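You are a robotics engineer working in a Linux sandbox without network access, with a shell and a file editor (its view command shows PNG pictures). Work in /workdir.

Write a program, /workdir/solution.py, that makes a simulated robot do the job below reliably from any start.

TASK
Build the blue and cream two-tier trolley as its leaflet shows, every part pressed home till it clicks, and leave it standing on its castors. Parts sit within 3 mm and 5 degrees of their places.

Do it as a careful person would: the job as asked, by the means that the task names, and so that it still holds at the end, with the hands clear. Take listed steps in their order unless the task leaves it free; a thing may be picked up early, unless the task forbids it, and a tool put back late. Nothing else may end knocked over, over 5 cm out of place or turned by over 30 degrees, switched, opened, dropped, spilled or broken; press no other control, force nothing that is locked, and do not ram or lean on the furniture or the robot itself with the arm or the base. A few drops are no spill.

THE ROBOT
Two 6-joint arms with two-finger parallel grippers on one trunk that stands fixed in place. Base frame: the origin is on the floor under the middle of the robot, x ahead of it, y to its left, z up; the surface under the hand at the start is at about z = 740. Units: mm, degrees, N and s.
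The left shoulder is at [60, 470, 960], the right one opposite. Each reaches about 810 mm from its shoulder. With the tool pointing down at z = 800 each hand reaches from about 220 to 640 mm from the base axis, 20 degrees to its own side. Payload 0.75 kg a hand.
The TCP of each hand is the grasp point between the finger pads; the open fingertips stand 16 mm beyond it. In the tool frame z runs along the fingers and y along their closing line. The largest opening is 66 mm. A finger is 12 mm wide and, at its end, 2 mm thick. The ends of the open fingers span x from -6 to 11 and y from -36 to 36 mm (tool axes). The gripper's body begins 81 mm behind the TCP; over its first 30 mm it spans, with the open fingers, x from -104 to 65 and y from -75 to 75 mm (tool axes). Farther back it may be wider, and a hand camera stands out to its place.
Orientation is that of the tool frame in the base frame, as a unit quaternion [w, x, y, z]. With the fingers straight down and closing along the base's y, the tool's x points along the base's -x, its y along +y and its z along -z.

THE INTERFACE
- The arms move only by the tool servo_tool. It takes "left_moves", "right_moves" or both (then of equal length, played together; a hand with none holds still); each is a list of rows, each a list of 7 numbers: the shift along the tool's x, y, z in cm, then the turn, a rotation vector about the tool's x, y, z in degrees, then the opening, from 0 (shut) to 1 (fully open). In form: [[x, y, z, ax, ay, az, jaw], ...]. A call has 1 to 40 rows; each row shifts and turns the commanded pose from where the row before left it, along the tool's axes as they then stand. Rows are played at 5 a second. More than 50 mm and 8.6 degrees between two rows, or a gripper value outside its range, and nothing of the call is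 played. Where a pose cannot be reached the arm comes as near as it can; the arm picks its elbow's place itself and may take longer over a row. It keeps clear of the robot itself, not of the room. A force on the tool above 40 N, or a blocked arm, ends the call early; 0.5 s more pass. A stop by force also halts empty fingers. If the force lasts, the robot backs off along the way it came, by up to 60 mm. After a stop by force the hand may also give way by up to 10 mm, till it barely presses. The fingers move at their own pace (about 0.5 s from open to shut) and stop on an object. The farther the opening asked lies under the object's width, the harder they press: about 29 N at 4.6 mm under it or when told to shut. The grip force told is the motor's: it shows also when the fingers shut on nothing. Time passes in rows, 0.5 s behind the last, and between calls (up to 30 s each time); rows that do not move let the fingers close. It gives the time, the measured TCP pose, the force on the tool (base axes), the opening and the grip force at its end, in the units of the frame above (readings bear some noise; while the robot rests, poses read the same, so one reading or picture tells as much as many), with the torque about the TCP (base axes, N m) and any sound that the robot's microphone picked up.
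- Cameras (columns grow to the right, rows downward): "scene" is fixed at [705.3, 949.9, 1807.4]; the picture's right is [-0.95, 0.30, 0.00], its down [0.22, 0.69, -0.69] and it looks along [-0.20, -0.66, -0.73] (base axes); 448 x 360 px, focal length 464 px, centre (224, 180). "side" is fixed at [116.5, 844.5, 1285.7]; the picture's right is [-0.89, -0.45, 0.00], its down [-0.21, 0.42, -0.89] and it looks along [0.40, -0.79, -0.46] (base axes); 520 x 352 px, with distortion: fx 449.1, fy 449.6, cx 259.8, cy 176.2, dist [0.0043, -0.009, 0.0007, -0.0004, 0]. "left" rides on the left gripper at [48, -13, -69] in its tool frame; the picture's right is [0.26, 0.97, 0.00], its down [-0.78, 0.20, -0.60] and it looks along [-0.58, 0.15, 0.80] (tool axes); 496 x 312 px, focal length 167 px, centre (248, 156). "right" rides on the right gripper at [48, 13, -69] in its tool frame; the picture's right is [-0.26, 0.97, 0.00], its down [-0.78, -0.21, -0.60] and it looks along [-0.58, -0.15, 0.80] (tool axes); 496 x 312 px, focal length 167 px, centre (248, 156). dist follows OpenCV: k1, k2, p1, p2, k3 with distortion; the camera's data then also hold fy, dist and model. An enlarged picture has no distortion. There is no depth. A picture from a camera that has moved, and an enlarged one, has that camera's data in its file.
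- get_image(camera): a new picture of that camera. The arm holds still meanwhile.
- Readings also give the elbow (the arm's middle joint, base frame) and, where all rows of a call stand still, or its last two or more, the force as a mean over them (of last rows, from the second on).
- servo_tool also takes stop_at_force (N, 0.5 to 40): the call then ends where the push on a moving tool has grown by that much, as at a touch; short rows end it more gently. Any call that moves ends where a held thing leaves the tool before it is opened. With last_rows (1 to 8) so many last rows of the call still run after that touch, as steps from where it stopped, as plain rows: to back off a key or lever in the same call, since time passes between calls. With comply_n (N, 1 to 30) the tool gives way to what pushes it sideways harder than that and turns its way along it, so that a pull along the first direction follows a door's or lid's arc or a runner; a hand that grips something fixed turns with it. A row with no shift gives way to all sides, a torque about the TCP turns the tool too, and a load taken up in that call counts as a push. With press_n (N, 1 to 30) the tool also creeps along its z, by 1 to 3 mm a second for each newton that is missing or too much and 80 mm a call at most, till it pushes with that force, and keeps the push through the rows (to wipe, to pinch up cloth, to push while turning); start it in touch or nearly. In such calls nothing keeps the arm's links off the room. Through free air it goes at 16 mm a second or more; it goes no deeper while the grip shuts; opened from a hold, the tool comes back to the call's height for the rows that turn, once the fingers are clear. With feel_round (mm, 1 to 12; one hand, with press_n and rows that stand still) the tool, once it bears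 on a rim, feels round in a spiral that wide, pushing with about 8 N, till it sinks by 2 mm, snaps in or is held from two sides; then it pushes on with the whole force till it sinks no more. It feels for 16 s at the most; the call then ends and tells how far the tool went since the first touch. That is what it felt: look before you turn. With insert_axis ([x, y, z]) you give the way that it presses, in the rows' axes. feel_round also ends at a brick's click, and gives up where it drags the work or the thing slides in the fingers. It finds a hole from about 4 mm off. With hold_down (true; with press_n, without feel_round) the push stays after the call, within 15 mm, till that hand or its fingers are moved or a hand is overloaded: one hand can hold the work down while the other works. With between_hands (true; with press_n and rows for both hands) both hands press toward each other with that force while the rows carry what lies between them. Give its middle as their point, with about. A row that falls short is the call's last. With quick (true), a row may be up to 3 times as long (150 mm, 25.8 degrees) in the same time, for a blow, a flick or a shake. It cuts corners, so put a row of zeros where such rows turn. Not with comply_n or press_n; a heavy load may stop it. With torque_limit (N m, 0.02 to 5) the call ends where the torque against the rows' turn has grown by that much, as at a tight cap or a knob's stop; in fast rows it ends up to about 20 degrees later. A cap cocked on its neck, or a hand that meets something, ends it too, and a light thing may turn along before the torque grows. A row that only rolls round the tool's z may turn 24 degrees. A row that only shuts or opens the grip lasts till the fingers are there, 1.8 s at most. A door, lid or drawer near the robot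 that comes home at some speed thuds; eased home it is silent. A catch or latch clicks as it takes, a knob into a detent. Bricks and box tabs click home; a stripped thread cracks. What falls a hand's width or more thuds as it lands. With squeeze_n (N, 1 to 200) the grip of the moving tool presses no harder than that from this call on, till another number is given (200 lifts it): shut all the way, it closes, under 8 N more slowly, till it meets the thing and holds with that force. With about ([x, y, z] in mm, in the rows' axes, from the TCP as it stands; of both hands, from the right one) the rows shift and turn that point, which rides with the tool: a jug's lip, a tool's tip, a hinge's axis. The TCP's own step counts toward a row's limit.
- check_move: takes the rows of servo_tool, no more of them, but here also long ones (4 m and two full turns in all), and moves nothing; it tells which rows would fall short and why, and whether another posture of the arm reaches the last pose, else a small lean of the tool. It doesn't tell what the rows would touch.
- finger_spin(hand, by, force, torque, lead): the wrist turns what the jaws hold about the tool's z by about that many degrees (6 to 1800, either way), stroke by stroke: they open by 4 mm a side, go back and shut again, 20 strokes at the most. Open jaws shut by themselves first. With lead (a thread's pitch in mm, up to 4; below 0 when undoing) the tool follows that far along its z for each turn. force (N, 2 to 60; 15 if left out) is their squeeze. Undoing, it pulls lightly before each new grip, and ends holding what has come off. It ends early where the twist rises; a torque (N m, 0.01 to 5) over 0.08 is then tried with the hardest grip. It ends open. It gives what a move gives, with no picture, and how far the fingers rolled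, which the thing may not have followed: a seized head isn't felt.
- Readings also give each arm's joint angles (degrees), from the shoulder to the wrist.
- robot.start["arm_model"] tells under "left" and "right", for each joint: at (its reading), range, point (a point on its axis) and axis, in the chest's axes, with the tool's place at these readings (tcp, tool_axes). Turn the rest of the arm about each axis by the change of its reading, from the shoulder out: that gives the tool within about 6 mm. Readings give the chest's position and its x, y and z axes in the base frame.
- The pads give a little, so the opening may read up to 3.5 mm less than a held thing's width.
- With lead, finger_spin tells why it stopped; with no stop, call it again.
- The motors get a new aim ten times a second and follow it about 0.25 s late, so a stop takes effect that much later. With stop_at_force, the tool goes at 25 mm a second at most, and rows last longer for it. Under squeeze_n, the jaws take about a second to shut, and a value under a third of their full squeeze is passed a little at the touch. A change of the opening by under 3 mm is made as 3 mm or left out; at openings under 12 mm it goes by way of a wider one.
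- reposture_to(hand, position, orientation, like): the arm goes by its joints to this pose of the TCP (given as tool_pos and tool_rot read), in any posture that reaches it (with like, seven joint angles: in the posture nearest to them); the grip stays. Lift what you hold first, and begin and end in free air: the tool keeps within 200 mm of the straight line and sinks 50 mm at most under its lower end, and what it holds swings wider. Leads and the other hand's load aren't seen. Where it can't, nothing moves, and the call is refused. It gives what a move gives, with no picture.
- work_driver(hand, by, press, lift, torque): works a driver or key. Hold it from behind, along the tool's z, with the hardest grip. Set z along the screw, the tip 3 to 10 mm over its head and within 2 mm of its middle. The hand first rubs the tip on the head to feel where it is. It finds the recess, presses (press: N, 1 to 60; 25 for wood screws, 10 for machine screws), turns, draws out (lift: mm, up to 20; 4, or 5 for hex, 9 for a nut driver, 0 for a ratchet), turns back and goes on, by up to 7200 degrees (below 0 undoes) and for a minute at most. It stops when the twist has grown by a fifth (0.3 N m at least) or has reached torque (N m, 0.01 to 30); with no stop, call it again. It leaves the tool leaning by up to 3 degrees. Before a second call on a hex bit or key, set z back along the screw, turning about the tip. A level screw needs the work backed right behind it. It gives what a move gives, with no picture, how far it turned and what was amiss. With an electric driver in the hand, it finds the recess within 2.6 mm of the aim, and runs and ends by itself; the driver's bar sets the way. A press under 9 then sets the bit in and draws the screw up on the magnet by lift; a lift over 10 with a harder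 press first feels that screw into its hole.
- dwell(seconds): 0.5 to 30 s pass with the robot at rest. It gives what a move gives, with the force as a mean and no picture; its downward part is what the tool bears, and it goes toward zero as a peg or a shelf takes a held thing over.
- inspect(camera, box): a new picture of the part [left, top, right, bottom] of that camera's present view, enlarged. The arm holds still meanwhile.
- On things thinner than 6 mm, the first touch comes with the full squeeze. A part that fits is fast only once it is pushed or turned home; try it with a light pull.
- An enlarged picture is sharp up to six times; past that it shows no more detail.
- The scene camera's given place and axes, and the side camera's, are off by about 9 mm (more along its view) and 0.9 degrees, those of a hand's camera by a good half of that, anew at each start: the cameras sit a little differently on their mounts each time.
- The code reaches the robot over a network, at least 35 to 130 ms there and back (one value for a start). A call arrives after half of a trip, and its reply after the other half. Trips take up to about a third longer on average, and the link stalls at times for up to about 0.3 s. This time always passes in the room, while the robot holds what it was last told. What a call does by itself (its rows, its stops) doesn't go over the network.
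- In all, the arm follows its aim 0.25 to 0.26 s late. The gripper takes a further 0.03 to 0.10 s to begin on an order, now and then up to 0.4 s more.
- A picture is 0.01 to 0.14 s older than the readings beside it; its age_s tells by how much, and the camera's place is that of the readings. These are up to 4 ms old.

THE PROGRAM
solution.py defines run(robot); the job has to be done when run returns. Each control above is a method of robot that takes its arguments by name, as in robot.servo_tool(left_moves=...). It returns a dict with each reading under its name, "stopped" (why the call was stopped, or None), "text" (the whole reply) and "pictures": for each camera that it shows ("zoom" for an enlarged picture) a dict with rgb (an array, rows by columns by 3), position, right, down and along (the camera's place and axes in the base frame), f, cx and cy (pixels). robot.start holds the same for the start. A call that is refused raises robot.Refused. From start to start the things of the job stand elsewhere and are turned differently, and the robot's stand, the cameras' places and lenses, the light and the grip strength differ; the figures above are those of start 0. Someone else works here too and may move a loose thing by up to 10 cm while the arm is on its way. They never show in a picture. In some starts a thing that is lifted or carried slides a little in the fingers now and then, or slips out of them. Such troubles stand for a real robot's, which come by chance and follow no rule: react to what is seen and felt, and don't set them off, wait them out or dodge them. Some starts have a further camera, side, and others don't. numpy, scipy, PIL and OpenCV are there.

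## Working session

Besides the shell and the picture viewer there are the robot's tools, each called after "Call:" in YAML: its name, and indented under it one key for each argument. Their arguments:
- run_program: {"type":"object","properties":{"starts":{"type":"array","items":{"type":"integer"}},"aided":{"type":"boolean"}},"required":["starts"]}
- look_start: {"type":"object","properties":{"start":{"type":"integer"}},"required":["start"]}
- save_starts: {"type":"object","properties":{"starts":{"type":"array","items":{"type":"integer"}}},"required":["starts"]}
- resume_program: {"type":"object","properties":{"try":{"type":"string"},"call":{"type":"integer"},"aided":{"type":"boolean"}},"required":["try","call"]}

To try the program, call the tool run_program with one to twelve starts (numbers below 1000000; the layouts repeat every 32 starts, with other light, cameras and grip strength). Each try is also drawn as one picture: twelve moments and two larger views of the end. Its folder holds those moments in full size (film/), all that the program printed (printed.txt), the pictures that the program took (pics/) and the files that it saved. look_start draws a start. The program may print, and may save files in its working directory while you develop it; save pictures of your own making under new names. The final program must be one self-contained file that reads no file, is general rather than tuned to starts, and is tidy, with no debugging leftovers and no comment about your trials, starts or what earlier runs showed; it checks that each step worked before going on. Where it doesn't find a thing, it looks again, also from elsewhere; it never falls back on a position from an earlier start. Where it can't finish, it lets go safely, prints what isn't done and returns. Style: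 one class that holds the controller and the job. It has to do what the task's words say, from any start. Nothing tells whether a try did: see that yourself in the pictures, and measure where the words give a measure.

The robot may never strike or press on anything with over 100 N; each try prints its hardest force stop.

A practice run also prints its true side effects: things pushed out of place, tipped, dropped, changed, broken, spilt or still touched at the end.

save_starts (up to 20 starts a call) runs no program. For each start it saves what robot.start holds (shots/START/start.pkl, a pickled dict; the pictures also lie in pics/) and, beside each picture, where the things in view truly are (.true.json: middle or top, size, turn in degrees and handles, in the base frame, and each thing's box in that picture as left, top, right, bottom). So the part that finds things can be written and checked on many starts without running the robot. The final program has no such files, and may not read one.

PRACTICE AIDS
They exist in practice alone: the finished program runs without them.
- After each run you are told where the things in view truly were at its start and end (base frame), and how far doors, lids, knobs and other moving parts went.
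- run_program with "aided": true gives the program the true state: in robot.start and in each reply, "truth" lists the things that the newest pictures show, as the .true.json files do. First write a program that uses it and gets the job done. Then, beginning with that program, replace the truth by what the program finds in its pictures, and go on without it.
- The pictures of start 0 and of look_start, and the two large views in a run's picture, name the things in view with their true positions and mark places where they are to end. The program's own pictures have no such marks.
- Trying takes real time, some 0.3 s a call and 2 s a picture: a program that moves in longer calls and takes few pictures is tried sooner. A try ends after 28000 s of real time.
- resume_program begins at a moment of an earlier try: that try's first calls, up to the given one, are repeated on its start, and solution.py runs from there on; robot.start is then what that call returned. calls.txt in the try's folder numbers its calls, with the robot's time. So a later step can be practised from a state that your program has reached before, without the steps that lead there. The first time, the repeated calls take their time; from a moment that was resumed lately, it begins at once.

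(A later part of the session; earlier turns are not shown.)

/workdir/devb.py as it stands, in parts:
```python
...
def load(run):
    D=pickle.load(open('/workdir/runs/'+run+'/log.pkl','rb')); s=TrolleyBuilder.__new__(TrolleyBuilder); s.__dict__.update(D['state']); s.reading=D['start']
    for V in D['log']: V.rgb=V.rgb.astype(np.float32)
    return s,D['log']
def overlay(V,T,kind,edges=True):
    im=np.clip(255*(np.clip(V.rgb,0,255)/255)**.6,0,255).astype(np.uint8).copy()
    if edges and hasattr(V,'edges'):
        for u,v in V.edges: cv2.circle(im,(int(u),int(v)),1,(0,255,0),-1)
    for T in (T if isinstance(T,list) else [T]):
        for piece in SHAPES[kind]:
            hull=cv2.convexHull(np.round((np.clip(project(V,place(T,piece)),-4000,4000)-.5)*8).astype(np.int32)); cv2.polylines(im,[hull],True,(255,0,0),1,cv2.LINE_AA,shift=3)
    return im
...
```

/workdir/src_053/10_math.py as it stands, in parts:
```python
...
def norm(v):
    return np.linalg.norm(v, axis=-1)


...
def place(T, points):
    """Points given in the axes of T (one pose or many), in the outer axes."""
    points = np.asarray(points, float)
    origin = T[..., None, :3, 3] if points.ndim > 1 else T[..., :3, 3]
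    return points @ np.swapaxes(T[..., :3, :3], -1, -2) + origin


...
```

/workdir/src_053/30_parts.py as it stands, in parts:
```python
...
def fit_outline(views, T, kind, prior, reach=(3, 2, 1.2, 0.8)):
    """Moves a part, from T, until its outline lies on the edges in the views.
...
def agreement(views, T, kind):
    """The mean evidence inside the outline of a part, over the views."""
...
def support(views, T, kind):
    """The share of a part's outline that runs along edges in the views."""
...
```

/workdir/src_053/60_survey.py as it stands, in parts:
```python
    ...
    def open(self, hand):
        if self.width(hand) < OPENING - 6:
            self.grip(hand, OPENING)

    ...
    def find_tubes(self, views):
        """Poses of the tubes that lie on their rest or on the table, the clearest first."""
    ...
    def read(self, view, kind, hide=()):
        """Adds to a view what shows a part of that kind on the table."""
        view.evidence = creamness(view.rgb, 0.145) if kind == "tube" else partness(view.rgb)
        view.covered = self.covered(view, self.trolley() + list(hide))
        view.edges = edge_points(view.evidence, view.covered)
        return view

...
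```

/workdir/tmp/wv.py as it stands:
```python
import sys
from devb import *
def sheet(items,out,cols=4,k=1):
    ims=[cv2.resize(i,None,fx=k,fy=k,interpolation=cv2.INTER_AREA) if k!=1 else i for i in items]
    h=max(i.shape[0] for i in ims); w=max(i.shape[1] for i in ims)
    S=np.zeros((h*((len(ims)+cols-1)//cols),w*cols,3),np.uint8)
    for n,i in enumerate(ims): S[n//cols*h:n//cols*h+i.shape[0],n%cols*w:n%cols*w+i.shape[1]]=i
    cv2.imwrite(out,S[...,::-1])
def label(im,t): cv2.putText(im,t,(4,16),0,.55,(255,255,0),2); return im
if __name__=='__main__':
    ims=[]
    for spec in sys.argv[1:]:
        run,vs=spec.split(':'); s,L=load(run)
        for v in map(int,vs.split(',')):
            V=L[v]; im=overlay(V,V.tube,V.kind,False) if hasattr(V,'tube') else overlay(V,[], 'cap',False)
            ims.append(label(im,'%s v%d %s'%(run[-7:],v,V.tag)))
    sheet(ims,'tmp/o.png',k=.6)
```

View /workdir/tmp/o.png

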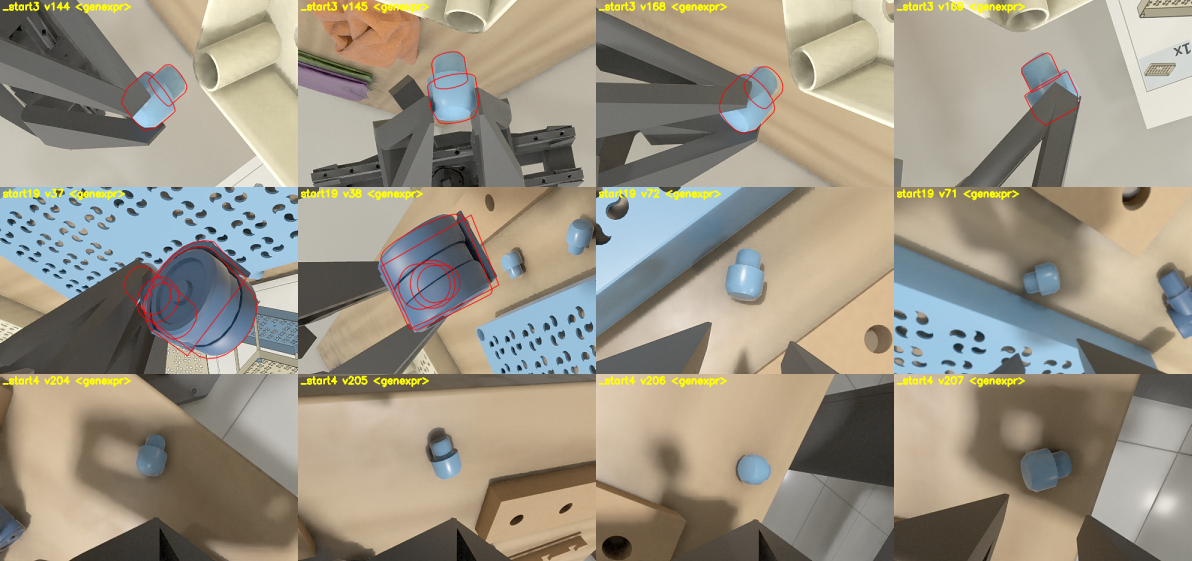

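```bash
cd /workdir && cat > tmp/tt.py <<'E'
from wv import *
import glob,itertools
def triples(run,size):
    s,L=load(run); i=0; out=[]
    notes=open('runs/%s/notes.txt'%run).read()
    import re
    for m in re.finditer(r'v(\d+)\] '+size,notes):
        v=int(m.group(1))
        if not out or out[-1]!=v: out.append(v)
    return s,L,out
def at(s,V):
    s.solids=dict(V.solids); s.parts={}; s.stacked=False; s.fitted={k:set() for k in SHAPES}
if __name__=='__main__':
  for r in sorted(glob.glob('runs/053_start*')):
    s,L,vs=triples(r[5:],'tube fit')
    for v in vs:
        views=L[v-3:v]; at(s,views[0]); views=[s.read(V,'tube') for V in views]
        tr=[t for V in views for t in V.truth if t['name']=='cream tube' and t['centre'][2]<800]
        tubes=s.find_tubes(views); tray=s.solids['blue'].T[:3,3]
        T=min(tubes,key=lambda T:norm(place(T,Z*90)-tray)); F=fit_outline(views, T, "tube", [0.3, 0.3, 3, 0.1, 0.1, 0.3], (5, 3, 2, 1.5))
        t=min(tr,key=lambda t:norm(t['centre']-place(F,Z*90)))
        off=np.array([*(np.array(L[30].solids['blue'].T[:2,3])-[t for V in L[:20] for t in V.truth if t['name']=='blue trolley tray'][0]['centre'][:2]),0])
        e=place(F,Z*90)-off-t['centre']; e0=place(T,Z*90)-off-t['centre']
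        print(r[9:],v,len(tubes),'along %.0f -> %.0f side %.1f up %.1f'%(e0@F[:3,2],e@F[:3,2],e@np.cross(Z,F[:3,2]),e[2]),'agr %.2f sup %.2f'%(agreement(views,F,'tube'),support(views,F,'tube')))
E
./py tmp/tt.py
```

```text
start11 98 4 along 2 -> -0 side -0.0 up 0.6 agr 0.81 sup 0.50
start11 108 3 along -0 -> -0 side -1.1 up 2.4 agr 0.86 sup 0.37
start11 115 2 along 1 -> -1 side -0.7 up 1.7 agr 0.88 sup 0.69
start11 122 2 along 2 -> 1 side -0.7 up 2.2 agr 0.88 sup 0.66
start19 146 4 along 0 -> -1 side 0.7 up 0.9 agr 0.76 sup 0.63
start19 156 3 along -0 -> -1 side 0.7 up 1.9 agr 0.75 sup 0.65
start19 163 2 along -3 -> -2 side 1.6 up 1.8 agr 0.71 sup 0.75
start19 173 1 along 2 -> -2 side 1.2 up 1.9 agr 0.77 sup 0.77
start2 116 4 along -10 -> -9 side -0.5 up -17.6 agr 0.35 sup 0.29
start2 129 4 along -2 -> -0 side 0.1 up 2.0 agr 0.83 sup 0.65
start2 136 3 along -19 -> -20 side 0.0 up 2.1 agr 0.81 sup 0.56
start2 149 3 along 10 -> 9 side 0.0 up 1.8 agr 0.85 sup 0.56
start2 156 2 along -14 -> -15 side 0.4 up 2.2 agr 0.63 sup 0.50
start2 183 1 along -2 -> 1 side -0.4 up 3.5 agr 0.76 sup 0.47
start2 197 1 along 4 -> 1 side 0.1 up 2.9 agr 0.88 sup 0.48
start2 212 1 along 0 -> -1 side 0.7 up 2.0 agr 0.78 sup 0.55
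start3 95 4 along 2 -> 2 side -0.2 up 1.5 agr 0.87 sup 0.55
start3 105 3 along 3 -> 2 side 0.2 up 2.1 agr 0.86 sup 0.57
start3 112 2 along 4 -> 3 side 0.4 up 2.4 agr 0.82 sup 0.61
start3 128 1 along 5 -> 3 side 0.6 up 1.9 agr 0.85 sup 0.64
start4 130 4 along 2 -> -2 side 1.2 up 2.4 agr 0.70 sup 0.63
start4 140 3 along -4 -> -6 side -0.2 up -17.1 agr 0.32 sup 0.46
start4 153 3 along 2 -> -3 side 0.9 up 1.8 agr 0.74 sup 0.71
start4 163 2 along -15 -> -16 side 0.2 up -17.5 agr 0.30 sup 0.42
start4 176 2 along 8 -> 6 side 1.0 up 1.9 agr 0.67 sup 0.60
start4 186 1 along -8 -> -4 side -0.1 up 2.2 agr 0.77 sup 0.59
start8 110 4 along 3 -> 1 side -0.2 up 0.3 agr 0.62 sup 0.69
start8 135 1 along -1 -> -1 side 0.6 up 1.8 agr 0.85 sup 0.45
start8 149 1 along 1 -> 0 side 0.0 up 2.2 agr 0.87 sup 0.44
start8 167 3 along 2 -> 2 side -0.2 up 1.1 agr 0.60 sup 0.66
start8 177 2 along 2 -> 3 side -0.2 up 0.2 agr 0.59 sup 0.61
start8 184 1 along 4 -> 2 side 0.3 up 0.5 agr 0.61 sup 0.53
```

```bash
cd /workdir && ./py - <<'E'
from tt import *
ims=[]
for r,v in (('053_start2',136),('053_start2',156),('053_start4',163),('053_start8',167)):
    s,L=load(r); views=L[v-3:v]; at(s,views[0]); views=[s.read(V,'tube') for V in views]
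    tubes=s.find_tubes(views); tray=s.solids['blue'].T[:3,3]
    T=min(tubes,key=lambda T:norm(place(T,Z*90)-tray)); F=fit_outline(views, T, "tube", [0.3, 0.3, 3, 0.1, 0.1, 0.3], (5, 3, 2, 1.5))
    for V in views: ims.append(overlay(V,F,'tube',False))
    ims.append(np.repeat(((views[0].evidence+1)*127).astype(np.uint8)[...,None],3,2))
sheet(ims,'tmp/o.png',4,.75)
E
```

```text
(no output)
```

View /workdir/tmp/o.png

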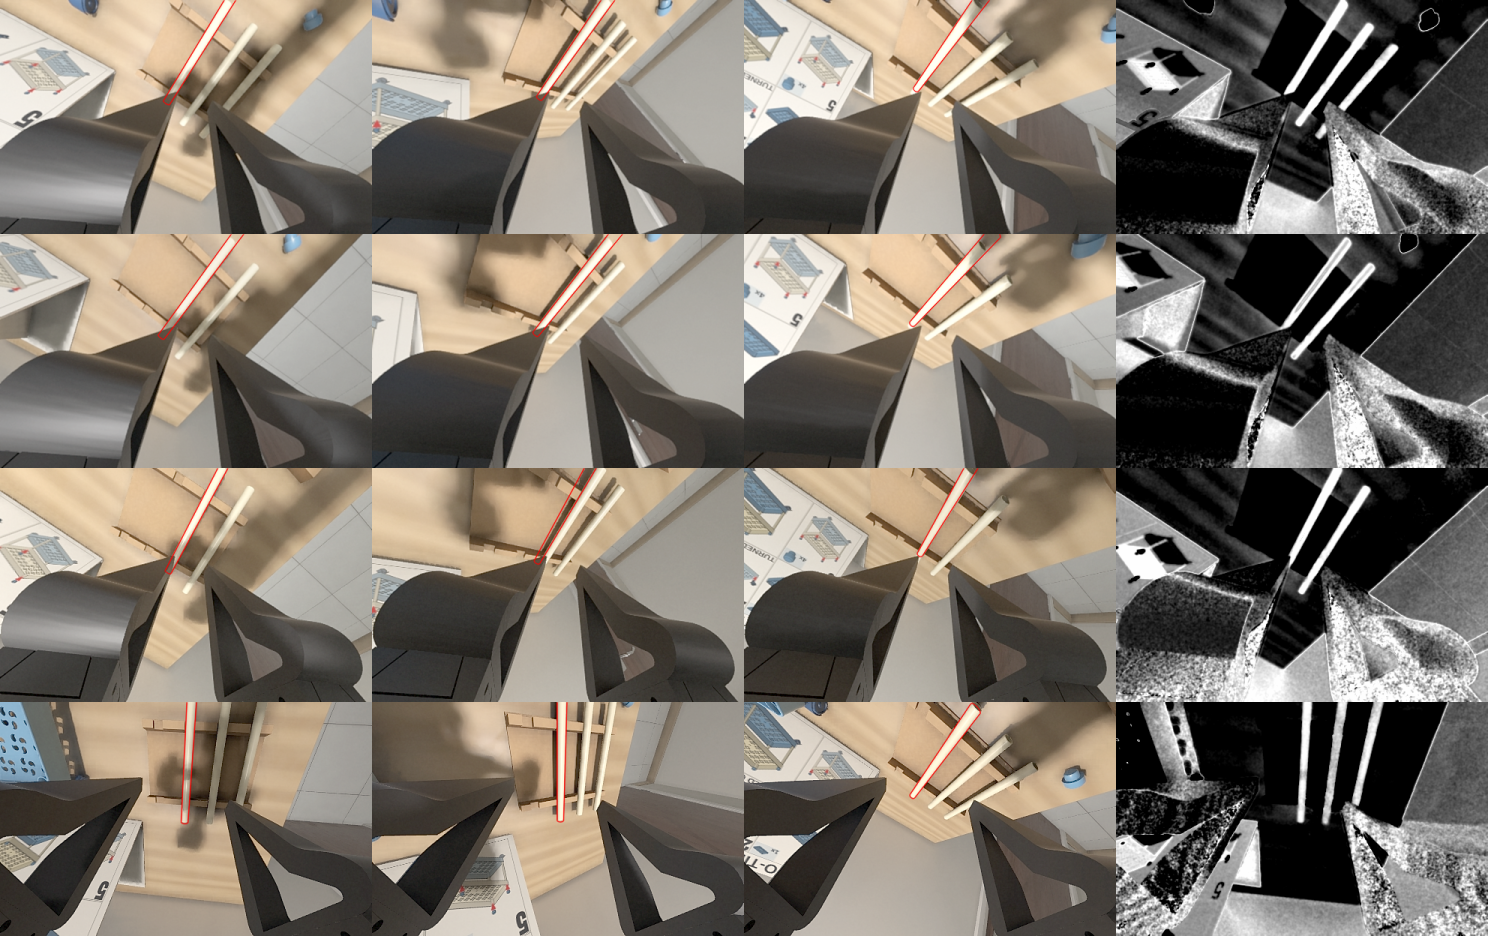

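```bash
cd /workdir && ls && wc -l src/*.py && cat mk.sh && cat solution.py && cat devb.py
```

```text
__pycache__
core.py
core3.py
dev.py
devb.py
main.py
main_053.py
mk.sh
mont.py
pics
py
rep.sh
runs
shots
show.py
sil.py
sims.sh
solution.py
src
src_052
src_053
start0
tmp
truth.py
vis0.py
   239 src/10_math.py
   125 src/20_pattern.py
   351 src/30_parts.py
   359 src/50_control.py
   403 src/60_survey.py
   754 src/70_handle.py
     3 src/90_run.py
  2234 total
#!/bin/bash
cd /workdir && cat src/[0-9]*.py > main.py && python3 -c "import main"
import sys; sys.path.insert(0,'/workdir')
from devb import *
class D(Dev):
    always_watch=True
def run(robot): go(robot,D.build,D)
import sys,pickle,time,traceback,os
from main import *
np.set_printoptions(precision=2,suppress=True,linewidth=190)
class Spy:
    def __init__(s,robot): s._r=robot; s.start=robot.start; s.Refused=robot.Refused; s.calls=[]; s.truth=None; s.n=0
    def __getattr__(s,n):
        def f(**k):
            s.n+=1
            try: r=getattr(s._r,n)(**k)
            except s.Refused as e: s.n-=1; s.owner.note('REFUSED',n,e,np.array(k.get('like',0))); raise
            if r.get('pictures'): s.truth=r.get('truth')
            if r.get('stopped'): s.owner.note('STOPPED',n,r['stopped'])
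            ex=[l for l in r['text'].split('\n') if n not in('get_image','inspect') and not l.startswith(('left','right','chest','t:','truth'))]
            if ex: s.owner.note('TEXT',ex)
            return r
        return f
class Dev(TrolleyBuilder):
    def __init__(s,robot):
        spy=Spy(robot); spy.owner=s; s.views=[]; s.plays=[]; s.tag=''; s.out=open('notes.txt','w'); s.t0=time.time()
        if robot.start['t']>0: spy.start=pickle.load(open('/workdir/shots/0/start.pkl','rb'))
        super().__init__(spy); s.reading=spy.start=robot.start
    def note(s,*a):
        if a[0]=='TROUBLE' and not isinstance(a[1],RuntimeError): a=(*a,traceback.format_exc())
        print('[%d t%.0f v%d]'%(s.robot.n,s.reading['t'],len(s.views)),*[round(float(x),2) if isinstance(x,(float,np.floating)) else x for x in a],file=s.out,flush=True)
    def picture(s,*a,**k):
        V=super().picture(*a,**k); V.truth=s.robot.truth; V.tag=next(n for n in[f.name for f in traceback.extract_stack()[-2::-1]] if n not in('look','look_round','<genexpr>')); V.n=s.robot.n; V.solids=dict(s.solids); s.views.append(V); return V
    def play(s,commands,**k):
        pre={h:(s.joints(h),s.arms[h].command) for h in commands}; r=super().play(commands,**k)
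        for h in commands: s.plays.append((s.robot.n,sys._getframe(2).f_code.co_name+'/'+sys._getframe(3).f_code.co_name,h,*pre[h],np.array(commands[h]),s.joints(h),s.arms[h].sense.copy()))
        return r
    def state(s): return {k:v for k,v in s.__dict__.items() if k not in('robot','reading','views','out','t0','tag','plays')}
    def save(s):
        pickle.dump(dict(log=[Record(**{**{k:v for k,v in vars(V).items() if k not in('evidence','covered','edges')},'rgb':np.clip(V.rgb+.5,0,255).astype(np.uint8)}) for V in s.views],plays=s.plays,state=s.state(),start=s.robot.start),open('log.pkl','wb'))
        s.note('real %.0f s cpu %.0f s'%(time.time()-s.t0,time.process_time()))
    def mark(s,name): s.note('MARK',name,s.snaps)
def go(robot,job,cls=Dev):
    s=cls(robot)
    try: job(s)
    except Exception: s.note(traceback.format_exc()); print(traceback.format_exc()[-600:])
    finally: s.save()
def castor_truth(L,near):
    c=min((t for t in L if t['name']=='blue castor'),key=lambda t:norm(np.array(t['centre'])-near)); p=np.array(c['centre'])
    sw=min((t for t in L if 'swivel' in t['name']),key=lambda t:norm(np.array(t['pivot'])-p)); wh=[t for t in L if t['name']==sw['name'].replace('swivel','wheel')][0]
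    z=unit(sw['axis']); d=np.array(wh['pivot'])-p; z=z*np.sign(z@d); x=unit(np.cross(wh['axis'],z)); x=x*np.sign(x@d)
    R=np.c_[x,np.cross(z,x),z]; return frame(R,(p-9*z+wh['pivot']-R@[8.5,0,36.3])/2)
def load(run):
    D=pickle.load(open('/workdir/runs/'+run+'/log.pkl','rb')); s=TrolleyBuilder.__new__(TrolleyBuilder); s.__dict__.update(D['state']); s.reading=D['start']
    for V in D['log']: V.rgb=V.rgb.astype(np.float32)
    return s,D['log']
def overlay(V,T,kind,edges=True):
    im=np.clip(255*(np.clip(V.rgb,0,255)/255)**.6,0,255).astype(np.uint8).copy()
    if edges and hasattr(V,'edges'):
        for u,v in V.edges: cv2.circle(im,(int(u),int(v)),1,(0,255,0),-1)
    for T in (T if isinstance(T,list) else [T]):
        for piece in SHAPES[kind]:
            hull=cv2.convexHull(np.round((np.clip(project(V,place(T,piece)),-4000,4000)-.5)*8).astype(np.int32)); cv2.polylines(im,[hull],True,(255,0,0),1,cv2.LINE_AA,shift=3)
    return im
def resume(s,run,n):
    import glob
    keep=dict(s.solids)
    s.__dict__.update(pickle.load(open(glob.glob('/workdir/runs/%s/state_*_%d.pkl'%(run,n))[0],'rb'))); s.robot.n=n
    for k,v in keep.items(): s.solids.setdefault(k,v)
class Loud(Dev):
    def creep(s,hand,poses,point,*a,**k):
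        for T in poses:
            r=super().creep(hand,[T],point,*a,**k); s.note('  creep',place(s.pose(hand),point)-place(T,point),rotvec((inv(T)@s.pose(hand))[:3,:3]),s.arms[hand].sense.round().astype(int),s.reading[hand+'_ft_force'])
            if not r: return r
        return True
```

```bash
cd /workdir && cat src/10_math.py src/20_pattern.py
```

```text
"""Builds the two-tier trolley: castors, turn over, tubes, upper tray, end caps.

Lengths are in mm, angles in degrees and forces in N; a pose is a 4 x 4 matrix.
The arms calibrate themselves on the pinwheel pattern of the blue tray, and all
places are measured in the frame that results, with the table top at TABLE.
"""
from itertools import product
from types import SimpleNamespace as Record

import cv2
import numpy as np
from scipy.spatial import cKDTree
from scipy.spatial.transform import Rotation

X, Y, Z = np.eye(3)
HANDS = ("left", "right")
SIDE = {"left": 1, "right": -1}
OTHER = {"left": "right", "right": "left"}
TABLE = 740.0


# ---------------------------------------------------------------- geometry

def rot(vector):
    return Rotation.from_rotvec(np.asarray(vector, float), degrees=True).as_matrix()


def rotvec(R):
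    return Rotation.from_matrix(R).as_rotvec(degrees=True)


def about(axis, angle):
    """Rotation matrices about coordinate axis 0, 1 or 2."""
    angle = np.radians(angle)
    R = np.zeros(np.shape(angle) + (3, 3))
    i, j = (axis + 1) % 3, (axis + 2) % 3
    R[..., axis, axis] = 1
    R[..., i, i] = R[..., j, j] = np.cos(angle)
    R[..., j, i] = np.sin(angle)
    R[..., i, j] = -np.sin(angle)
    return R


def norm(v):
    return np.linalg.norm(v, axis=-1)


def unit(v):
    return np.asarray(v, float) / norm(v)[..., None]


def heading(v):
    return np.degrees(np.arctan2(v[..., 1], v[..., 0]))


def frame(R=np.eye(3), p=(0, 0, 0)):
    R, p = np.asarray(R, float), np.asarray(p, float)
    T = np.zeros(np.broadcast_shapes(R.shape[:-2], p.shape[:-1]) + (4, 4))
    T[..., :3, :3], T[..., :3, 3], T[..., 3, 3] = R, p, 1
    return T


def shift(p):
    return frame(p=p)


def turn(axis, angle):
    return frame(about(axis, angle))


def twist(x):
    return frame(rot(x[:3]), x[3:6])


def inv(T):
    R = np.swapaxes(T[..., :3, :3], -1, -2)
    return frame(R, -(R @ T[..., :3, 3:])[..., 0])


def place(T, points):
    """Points given in the axes of T (one pose or many), in the outer axes."""
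    points = np.asarray(points, float)
    origin = T[..., None, :3, 3] if points.ndim > 1 else T[..., :3, 3]
    return points @ np.swapaxes(T[..., :3, :3], -1, -2) + origin


def between(A, B, n):
    """n poses on the straight way from A (left out) to B."""
    s = np.arange(1, n + 1)[:, None] / n
    R = rot(s * rotvec(B[:3, :3] @ A[:3, :3].T)) @ A[:3, :3]
    return frame(R, A[:3, 3] + s * (B[:3, 3] - A[:3, 3]))


def squared(R):
    u, _, vt = np.linalg.svd(R)
    return u @ vt


def flat(xy, z=0.0):
    return np.c_[xy, np.full(len(xy), z)]


def grid(*values):
    """The columns of all combinations of the values."""
    return np.array(list(product(*values)), float).T


def box(T, size):
    return Record(T=T, half=np.array(size, float) / 2)


def box_distance(solid, points):
    d = np.abs((points - solid.T[:3, 3]) @ solid.T[:3, :3]) - solid.half
    return norm(np.maximum(d, 0)) + np.minimum(d.max(-1), 0)


def fit(residual, x, weights, scales, step=0.02):
    """Robust Gauss-Newton fit with a prior that pulls x to zero."""
    x, weights = np.array(x, float), np.asarray(weights, float)
    for scale in scales:
        r = residual(x)
        J = np.array([residual(x + d) - r for d in step * np.eye(len(x))]) / step
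        Jw = J / (1 + (r / scale) ** 2) ** 2
        x -= np.linalg.solve(Jw @ J.T + np.diag(weights ** 2 + 1e-3), Jw @ r + weights ** 2 * x)
    return x


# ---------------------------------------------------------------- the arms

UPPER_ARM, FOREARM, HAND = np.array([59.55, 0, 300]), 300.0, 199.75
JOINT_RANGE = np.array([[-172, 172], [-100, 67], [28, 172], [-168, 168], [-100, 121], [-168, 168]])
JOINT_SIGN = {"left": np.array([-1, 1, 1, -1, 1, -1]), "right": np.ones(6)}
SAG = np.array([0, 0.158, 0.17, 1.3, 1.1, 0])            # degrees per N m of own weight
GIVE = np.array([1.33, 0.21, 0.23, 3.0, 1.3, 3.0])       # degrees per N m of load
FRICTION = np.array([0.22, 0.25, 0.27, 0.1, 0.07, 0.26])  # degrees by which a joint trails,
DRAG = np.array([0, 0.064, 0.055, 0, 0, 0])               # and how many more per N m
STILL = np.array([0.015, 0.015, 0.025, 0.03, 0.02, 0.1])  # steps too small to turn a joint round for
REACH = 596.0  # of the wrist
OPENING = 66.0
NO_LOAD = np.zeros((0, 4))
PLATFORM = (410, 2000, 1690)  # what the arms stand on, as a box round the origin
IMAGE_SIZE = np.array([496, 312])


def chain(q):
    """Elbow, wrist and tool pose from the shoulder, for joint angles q."""
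    base = about(2, q[..., 0])
    elbow = base @ about(1, q[..., 1]) @ UPPER_ARM
    forearm = base @ about(1, q[..., 1] + q[..., 2])
    wrist = elbow + FOREARM * forearm[..., 2]
    R = forearm @ about(2, q[..., 3]) @ about(1, q[..., 4]) @ about(2, q[..., 5])
    return elbow, wrist, frame(R, wrist + HAND * R[..., 2])


def unchain(T, flip):
    """Joint angles for tool poses T (nan out of reach); flip is the sign of the wrist's bend."""
    R = T[..., :3, :3]
    wrist = T[..., :3, 3] - HAND * R[..., 2]
    upper, far = norm(UPPER_ARM), norm(wrist)
    crank = np.degrees(np.arctan2(UPPER_ARM[0], UPPER_ARM[2]))
    with np.errstate(invalid="ignore"):
        bend = np.arccos((far ** 2 - upper ** 2 - FOREARM ** 2) / (2 * upper * FOREARM))
        rise = np.arccos((far ** 2 + upper ** 2 - FOREARM ** 2) / (2 * upper * far))
    q1 = heading(wrist)
    q2 = np.degrees(np.arctan2(norm(wrist[..., :2]), wrist[..., 2]) - rise) - crank
    q3 = np.degrees(bend) + crank
    M = np.swapaxes(about(2, q1) @ about(1, q2 + q3), -1, -2) @ R
    q4 = heading(flip * M[..., :2, 2])
    q5 = np.degrees(np.arctan2(flip * norm(M[..., :2, 2]), M[..., 2, 2]))
    q6 = np.degrees(np.arctan2(flip * M[..., 2, 1], -flip * M[..., 2, 0]))
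    return np.stack([q1, q2, q3, q4, q5, q6], -1)


def allowed(q):
    return ((q > JOINT_RANGE[:, 0]) & (q < JOINT_RANGE[:, 1])).all(-1)


def strain(q):
    """A cost for postures near full stretch, near a joint's end or with a straight wrist."""
    ends = np.minimum(q - JOINT_RANGE[:, 0], JOINT_RANGE[:, 1] - q)
    bend = np.abs(q[..., 4])
    cost = 30 * (np.clip(1 - ends / [20, 20, 36, 20, 20, 20], 0, 1) ** 2).sum(-1) + 40 * np.clip(2 - bend / 18, 0, 2) ** 2
    return np.where(allowed(q) & (bend > 13), cost + 0.08 * np.abs(q[..., 3]), np.inf)


def weight_torque(q):
    """What the arm's own weight asks of each joint, in N m."""
    elbow, wrist, T = chain(q)
    pitch = about(2, q[..., 0])[..., 1]
    bend = (about(2, q[..., 0]) @ about(1, q[..., 1] + q[..., 2]) @ about(2, q[..., 3]))[..., 1]
    hand = 53 * T[..., :3, 2]
    forearm = hand + 1.2 * (wrist - elbow)
    moments = [0 * hand, forearm + 2.01 * elbow, forearm, hand, hand, 0 * hand]
    axes = [pitch, pitch, pitch, unit(wrist - elbow), bend, bend]
    return np.stack([9.81e-3 * (np.cross(Z, m) * a).sum(-1) for m, a in zip(moments, axes)], -1)


def jacobian(q, point):
    """How a point of the tool moves with each joint, in mm per degree."""
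    p = place(chain(q + np.r_[np.zeros((1, 6)), 0.01 * np.eye(6)])[2], point)
    return (p[1:] - p[0]).T / 0.01


def torques(q, point, force):
    """What the joints must add, in N m, for a point of the tool to exert a force."""
    return np.degrees(force @ jacobian(q, point)) / 1000


def command_for(q, sense, load=0):
    """What the joints must be told so that, moving in that sense, they reach q and exert a load."""
    weight = weight_torque(q)
    return q - SAG * weight + GIVE * load + sense * (FRICTION + DRAG * np.abs(load - weight))


def camera_mount(hand):
    s = SIDE[hand]
    axes = [[0.2565 * s, 0.9665, 0], [-0.776, 0.205 * s, -0.5965], [-0.576, 0.1543 * s, 0.8025]]
    return frame(squared(np.array(axes).T), [48, -13.3 * s, -69.5])


def pointing(yaw, tilt, roll=0):
    """Tool axes: fingers down, then tilted toward the heading yaw, then rolled about themselves."""
    return about(2, yaw) @ about(1, -np.asarray(tilt)) @ np.diag([-1.0, 1, -1]) @ about(2, roll)


def hand_spheres(hand, opening):
    """Spheres (x, y, z, radius) that cover the gripper, with a margin that grows from the tips."""
    spheres = []
    for z, side in product((15, 11, 6, 0, -8, -18, -30, -44, -60), (1, -1)):
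        radius = np.interp(z, [-60, -30, 0, 15], [13, 10.5, 3.2, 1.2])
        low, high = np.interp(z, [-60, -30, 15], [-24, -18, -2.5]), np.interp(z, [-60, -30, 15], [31, 20, 9.5])
        y = side * (opening / 2 + radius + 0.05 * (16 - z))
        for x in np.linspace(low + radius, high - radius, 3):
            spheres.append([x, y, z, radius + 0.04 * (15 - z)])
    spheres += [[x, y, -96, 29] for x, y in product((-13, 13), (-54, -27, 0, 27, 54))]
    spheres += [[50, y - 13 * SIDE[hand], -82, 24] for y in (-10, 10)]
    spheres += [[-55, 0, -114, 33], [-84, 0, -118, 33], [0, 0, -135, 40], [0, 0, -170, 40]]
    return np.array(spheres)


# ---------------------------------------------------------------- the trays
# A tray's frame lies in the middle of its underside: x along it, z toward its rim.

TRAY = np.array([298.0, 177.0, 34.0])
FLOOR = 2.5  # where the pattern seems to lie when it is seen from the open side
SOCKETS = np.array([[x, y, 0] for x, y in product((140.3, -140.3), (79.6, -79.6))])
WALLS = np.array([147.8, 87.3])
CASTOR_HEIGHT = 35.1
PITCH = np.array([33.84, 30.82])
PETALS = 9.15 * about(2, 32.5 + 90 * np.arange(4))[:, :2, 0]
CELLS = np.array(list(product(range(-8, 16), range(-8, 13), range(4))))
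LATTICE = (CELLS[:, :2] - [3.5, 2]) * PITCH + PETALS[CELLS[:, 2]]
LATTICE_TREE = cKDTree(LATTICE)


def punched(i, j):
    """Whether the floor has a pinwheel in cell (i, j)."""
    return (i >= 0) & (i < 8) & (j >= 0) & (j < 5) & ~((j == 2) & ((i == 3) | (i == 4)))


def tray_box(T):
    return box(T @ shift(Z * TRAY[2] / 2), TRAY)


def project(view, points):
    p = place(inv(view.T), points)
    return view.centre + view.f * p[..., :2] / np.maximum(p[..., 2:], 1)


def onto(view, plane, pixels):
    """Where the pixels' rays meet the plane z = 0 of a frame, in that frame."""
    T = inv(plane) @ view.T
    rays = flat((pixels - view.centre) / view.f, 1) @ T[:3, :3].T
    return (T[:3, 3] - rays * (T[2, 3] / rays[:, 2:]))[:, :2]


def rectify(view, plane, extent, scale):
    """The picture as it lies on a plane, within +-extent, and where it covers the plane."""
    u, v = np.meshgrid(*(np.arange(-e, e, 1 / scale, dtype=np.float32) for e in extent))
    T = (inv(view.T) @ plane).astype(np.float32)
    x, y, z = (T[i, 0] * u + T[i, 1] * v + T[i, 3] for i in range(3))
    u, v = (np.float32(c - 0.5) + np.float32(view.f) * a / np.maximum(z, 1) for c, a in zip(view.centre, (x, y)))
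    height, width = view.rgb.shape[:2]
    seen = (z > 20) & (u > 0) & (u < width - 1) & (v > 0) & (v < height - 1)
    image = cv2.remap(view.rgb, np.clip(u, -1, width), np.clip(v, -1, height), cv2.INTER_LINEAR,
                      borderMode=cv2.BORDER_REPLICATE)
    return image.astype(np.float32), seen


def refine_plane(view, plane, points, pixels):
    K = np.array([[view.f, 0, view.centre[0]], [0, view.f, view.centre[1]], [0, 0, 1]])
    T = inv(view.T) @ plane
    r, t = cv2.solvePnPRefineLM(flat(points), np.ascontiguousarray(pixels), K, None,
                                cv2.Rodrigues(T[:3, :3])[0], T[:3, 3:].copy())
    return view.T @ frame(cv2.Rodrigues(r)[0], t.ravel())


def petal_spots(view, plane, extent=(230, 230), scale=1.5):
    """The middles of petal-sized dark spots, on the plane."""
    image, seen = rectify(view, plane, extent, scale)
    light = cv2.GaussianBlur(image[..., 2], (0, 0), 0.7)
    ground = cv2.morphologyEx(light, cv2.MORPH_CLOSE, np.ones((int(11 * scale) | 1,) * 2))
    dark = (light < 0.78 * (ground + 1)) | ~seen
    _, _, stats, middles = cv2.connectedComponentsWithStats(dark.astype(np.uint8), connectivity=4)
    area = stats[:, 4] / scale ** 2
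    return middles[(area > 22) & (area < 100) & (stats[:, 2:4].max(1) < 17 * scale)] / scale - extent


def seed_lattice(spots, tree, seed):
    """Lays the lattice on the spots round one of them: (pose in the plane, spots, lattice points)."""
    near = np.array(tree.query_ball_point(spots[seed], 42))
    offsets = (spots[near] - spots[seed]) @ [1, 1j]
    best, least = None, np.inf
    for neighbour, petal, way in product(tree.query(spots[seed], 3)[1][1:], (0, 1), (1, -1)):
        home = LATTICE[(CELLS == [3, 2, petal]).all(1)][0]
        spin = (PETALS[(petal + way) % 4] - PETALS[petal]) @ [1, 1j] / ((spots[neighbour] - spots[seed]) @ [1, 1j])
        turned = offsets * spin / abs(spin)
        miss, index = LATTICE_TREE.query(np.c_[turned.real, turned.imag] + home)
        if (miss < 5).sum() < 8:
            continue
        affine = np.linalg.lstsq(flat(spots[near][miss < 5], 1), LATTICE[index[miss < 5]], rcond=None)[0]
        miss, index = LATTICE_TREE.query(flat(spots[near], 1) @ affine)
        cost = np.minimum(miss, 3).mean() + 8 * np.abs(np.linalg.svd(affine[:2])[1] - 1).sum()
        if cost < least and (miss < 3).sum() >= 8:
            pose = shift([*spots[seed], 0]) @ turn(2, -np.degrees(np.angle(spin))) @ shift([*-home, 0])
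            best, least = (pose, near[miss < 3], index[miss < 3]), cost
    return best


def find_pattern(view, guess):
    """The pose of a tray's pattern near the plane of guess, or None."""
    spots = petal_spots(view, guess)
    if len(spots) < 20:
        return None
    pixels, tree = project(view, place(guess, flat(spots))), cKDTree(spots)
    regular = np.abs(tree.query(spots, 3)[0][:, 1:] - 13).max(1) < 2.5
    crowd = regular * np.array([len(near) for near in tree.query_ball_point(spots, 36)])
    used, cells, pose = np.zeros(len(spots), bool), None, None
    for seed in np.argsort(-crowd)[:10]:
        start = None if used[seed] or used.mean() > 0.7 else seed_lattice(spots, tree, seed)
        if start is None:
            continue
        T = refine_plane(view, guess @ start[0], LATTICE[start[2]], pixels[start[1]])
        for radius, tolerance in ((60, 3), (90, 3), (140, 2.5), (400, 2.5), (400, 1.3)):
            miss, index = LATTICE_TREE.query(onto(view, T, pixels))
            good = (miss < tolerance) & (norm(spots - spots[seed]) < radius)
            if good.sum() < 8:
                break
            T = refine_plane(view, T, LATTICE[index[good]], pixels[good])
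        if good.sum() > max(used.sum(), 19):
            used, cells, pose = good, index[good], T
    if pose is None:
        return None
    (i, j), expected = CELLS[cells, :2].T, place(inv(pose), guess[:3, 3])[:2]
    ranking = sorted(((punched(i - a, j - b).sum() - norm(PITCH * [a, b] - expected) / 25, a, b)
                      for a, b in product(range(-5, 6), range(-4, 5))), reverse=True)
    score, a, b = ranking[0]
    inside = punched(i - a, j - b)
    points, pixels = LATTICE[cells[inside]] - PITCH * [a, b], pixels[used][inside]
    pose = refine_plane(view, pose @ shift([*PITCH * [a, b], 0]), points, pixels)
    if pose[:3, 0] @ guess[:3, 0] < 0:
        pose, points = pose @ turn(2, 180), -points
    return Record(T=pose, points=points, pixels=pixels, view=view, lead=score - ranking[1][0])
```

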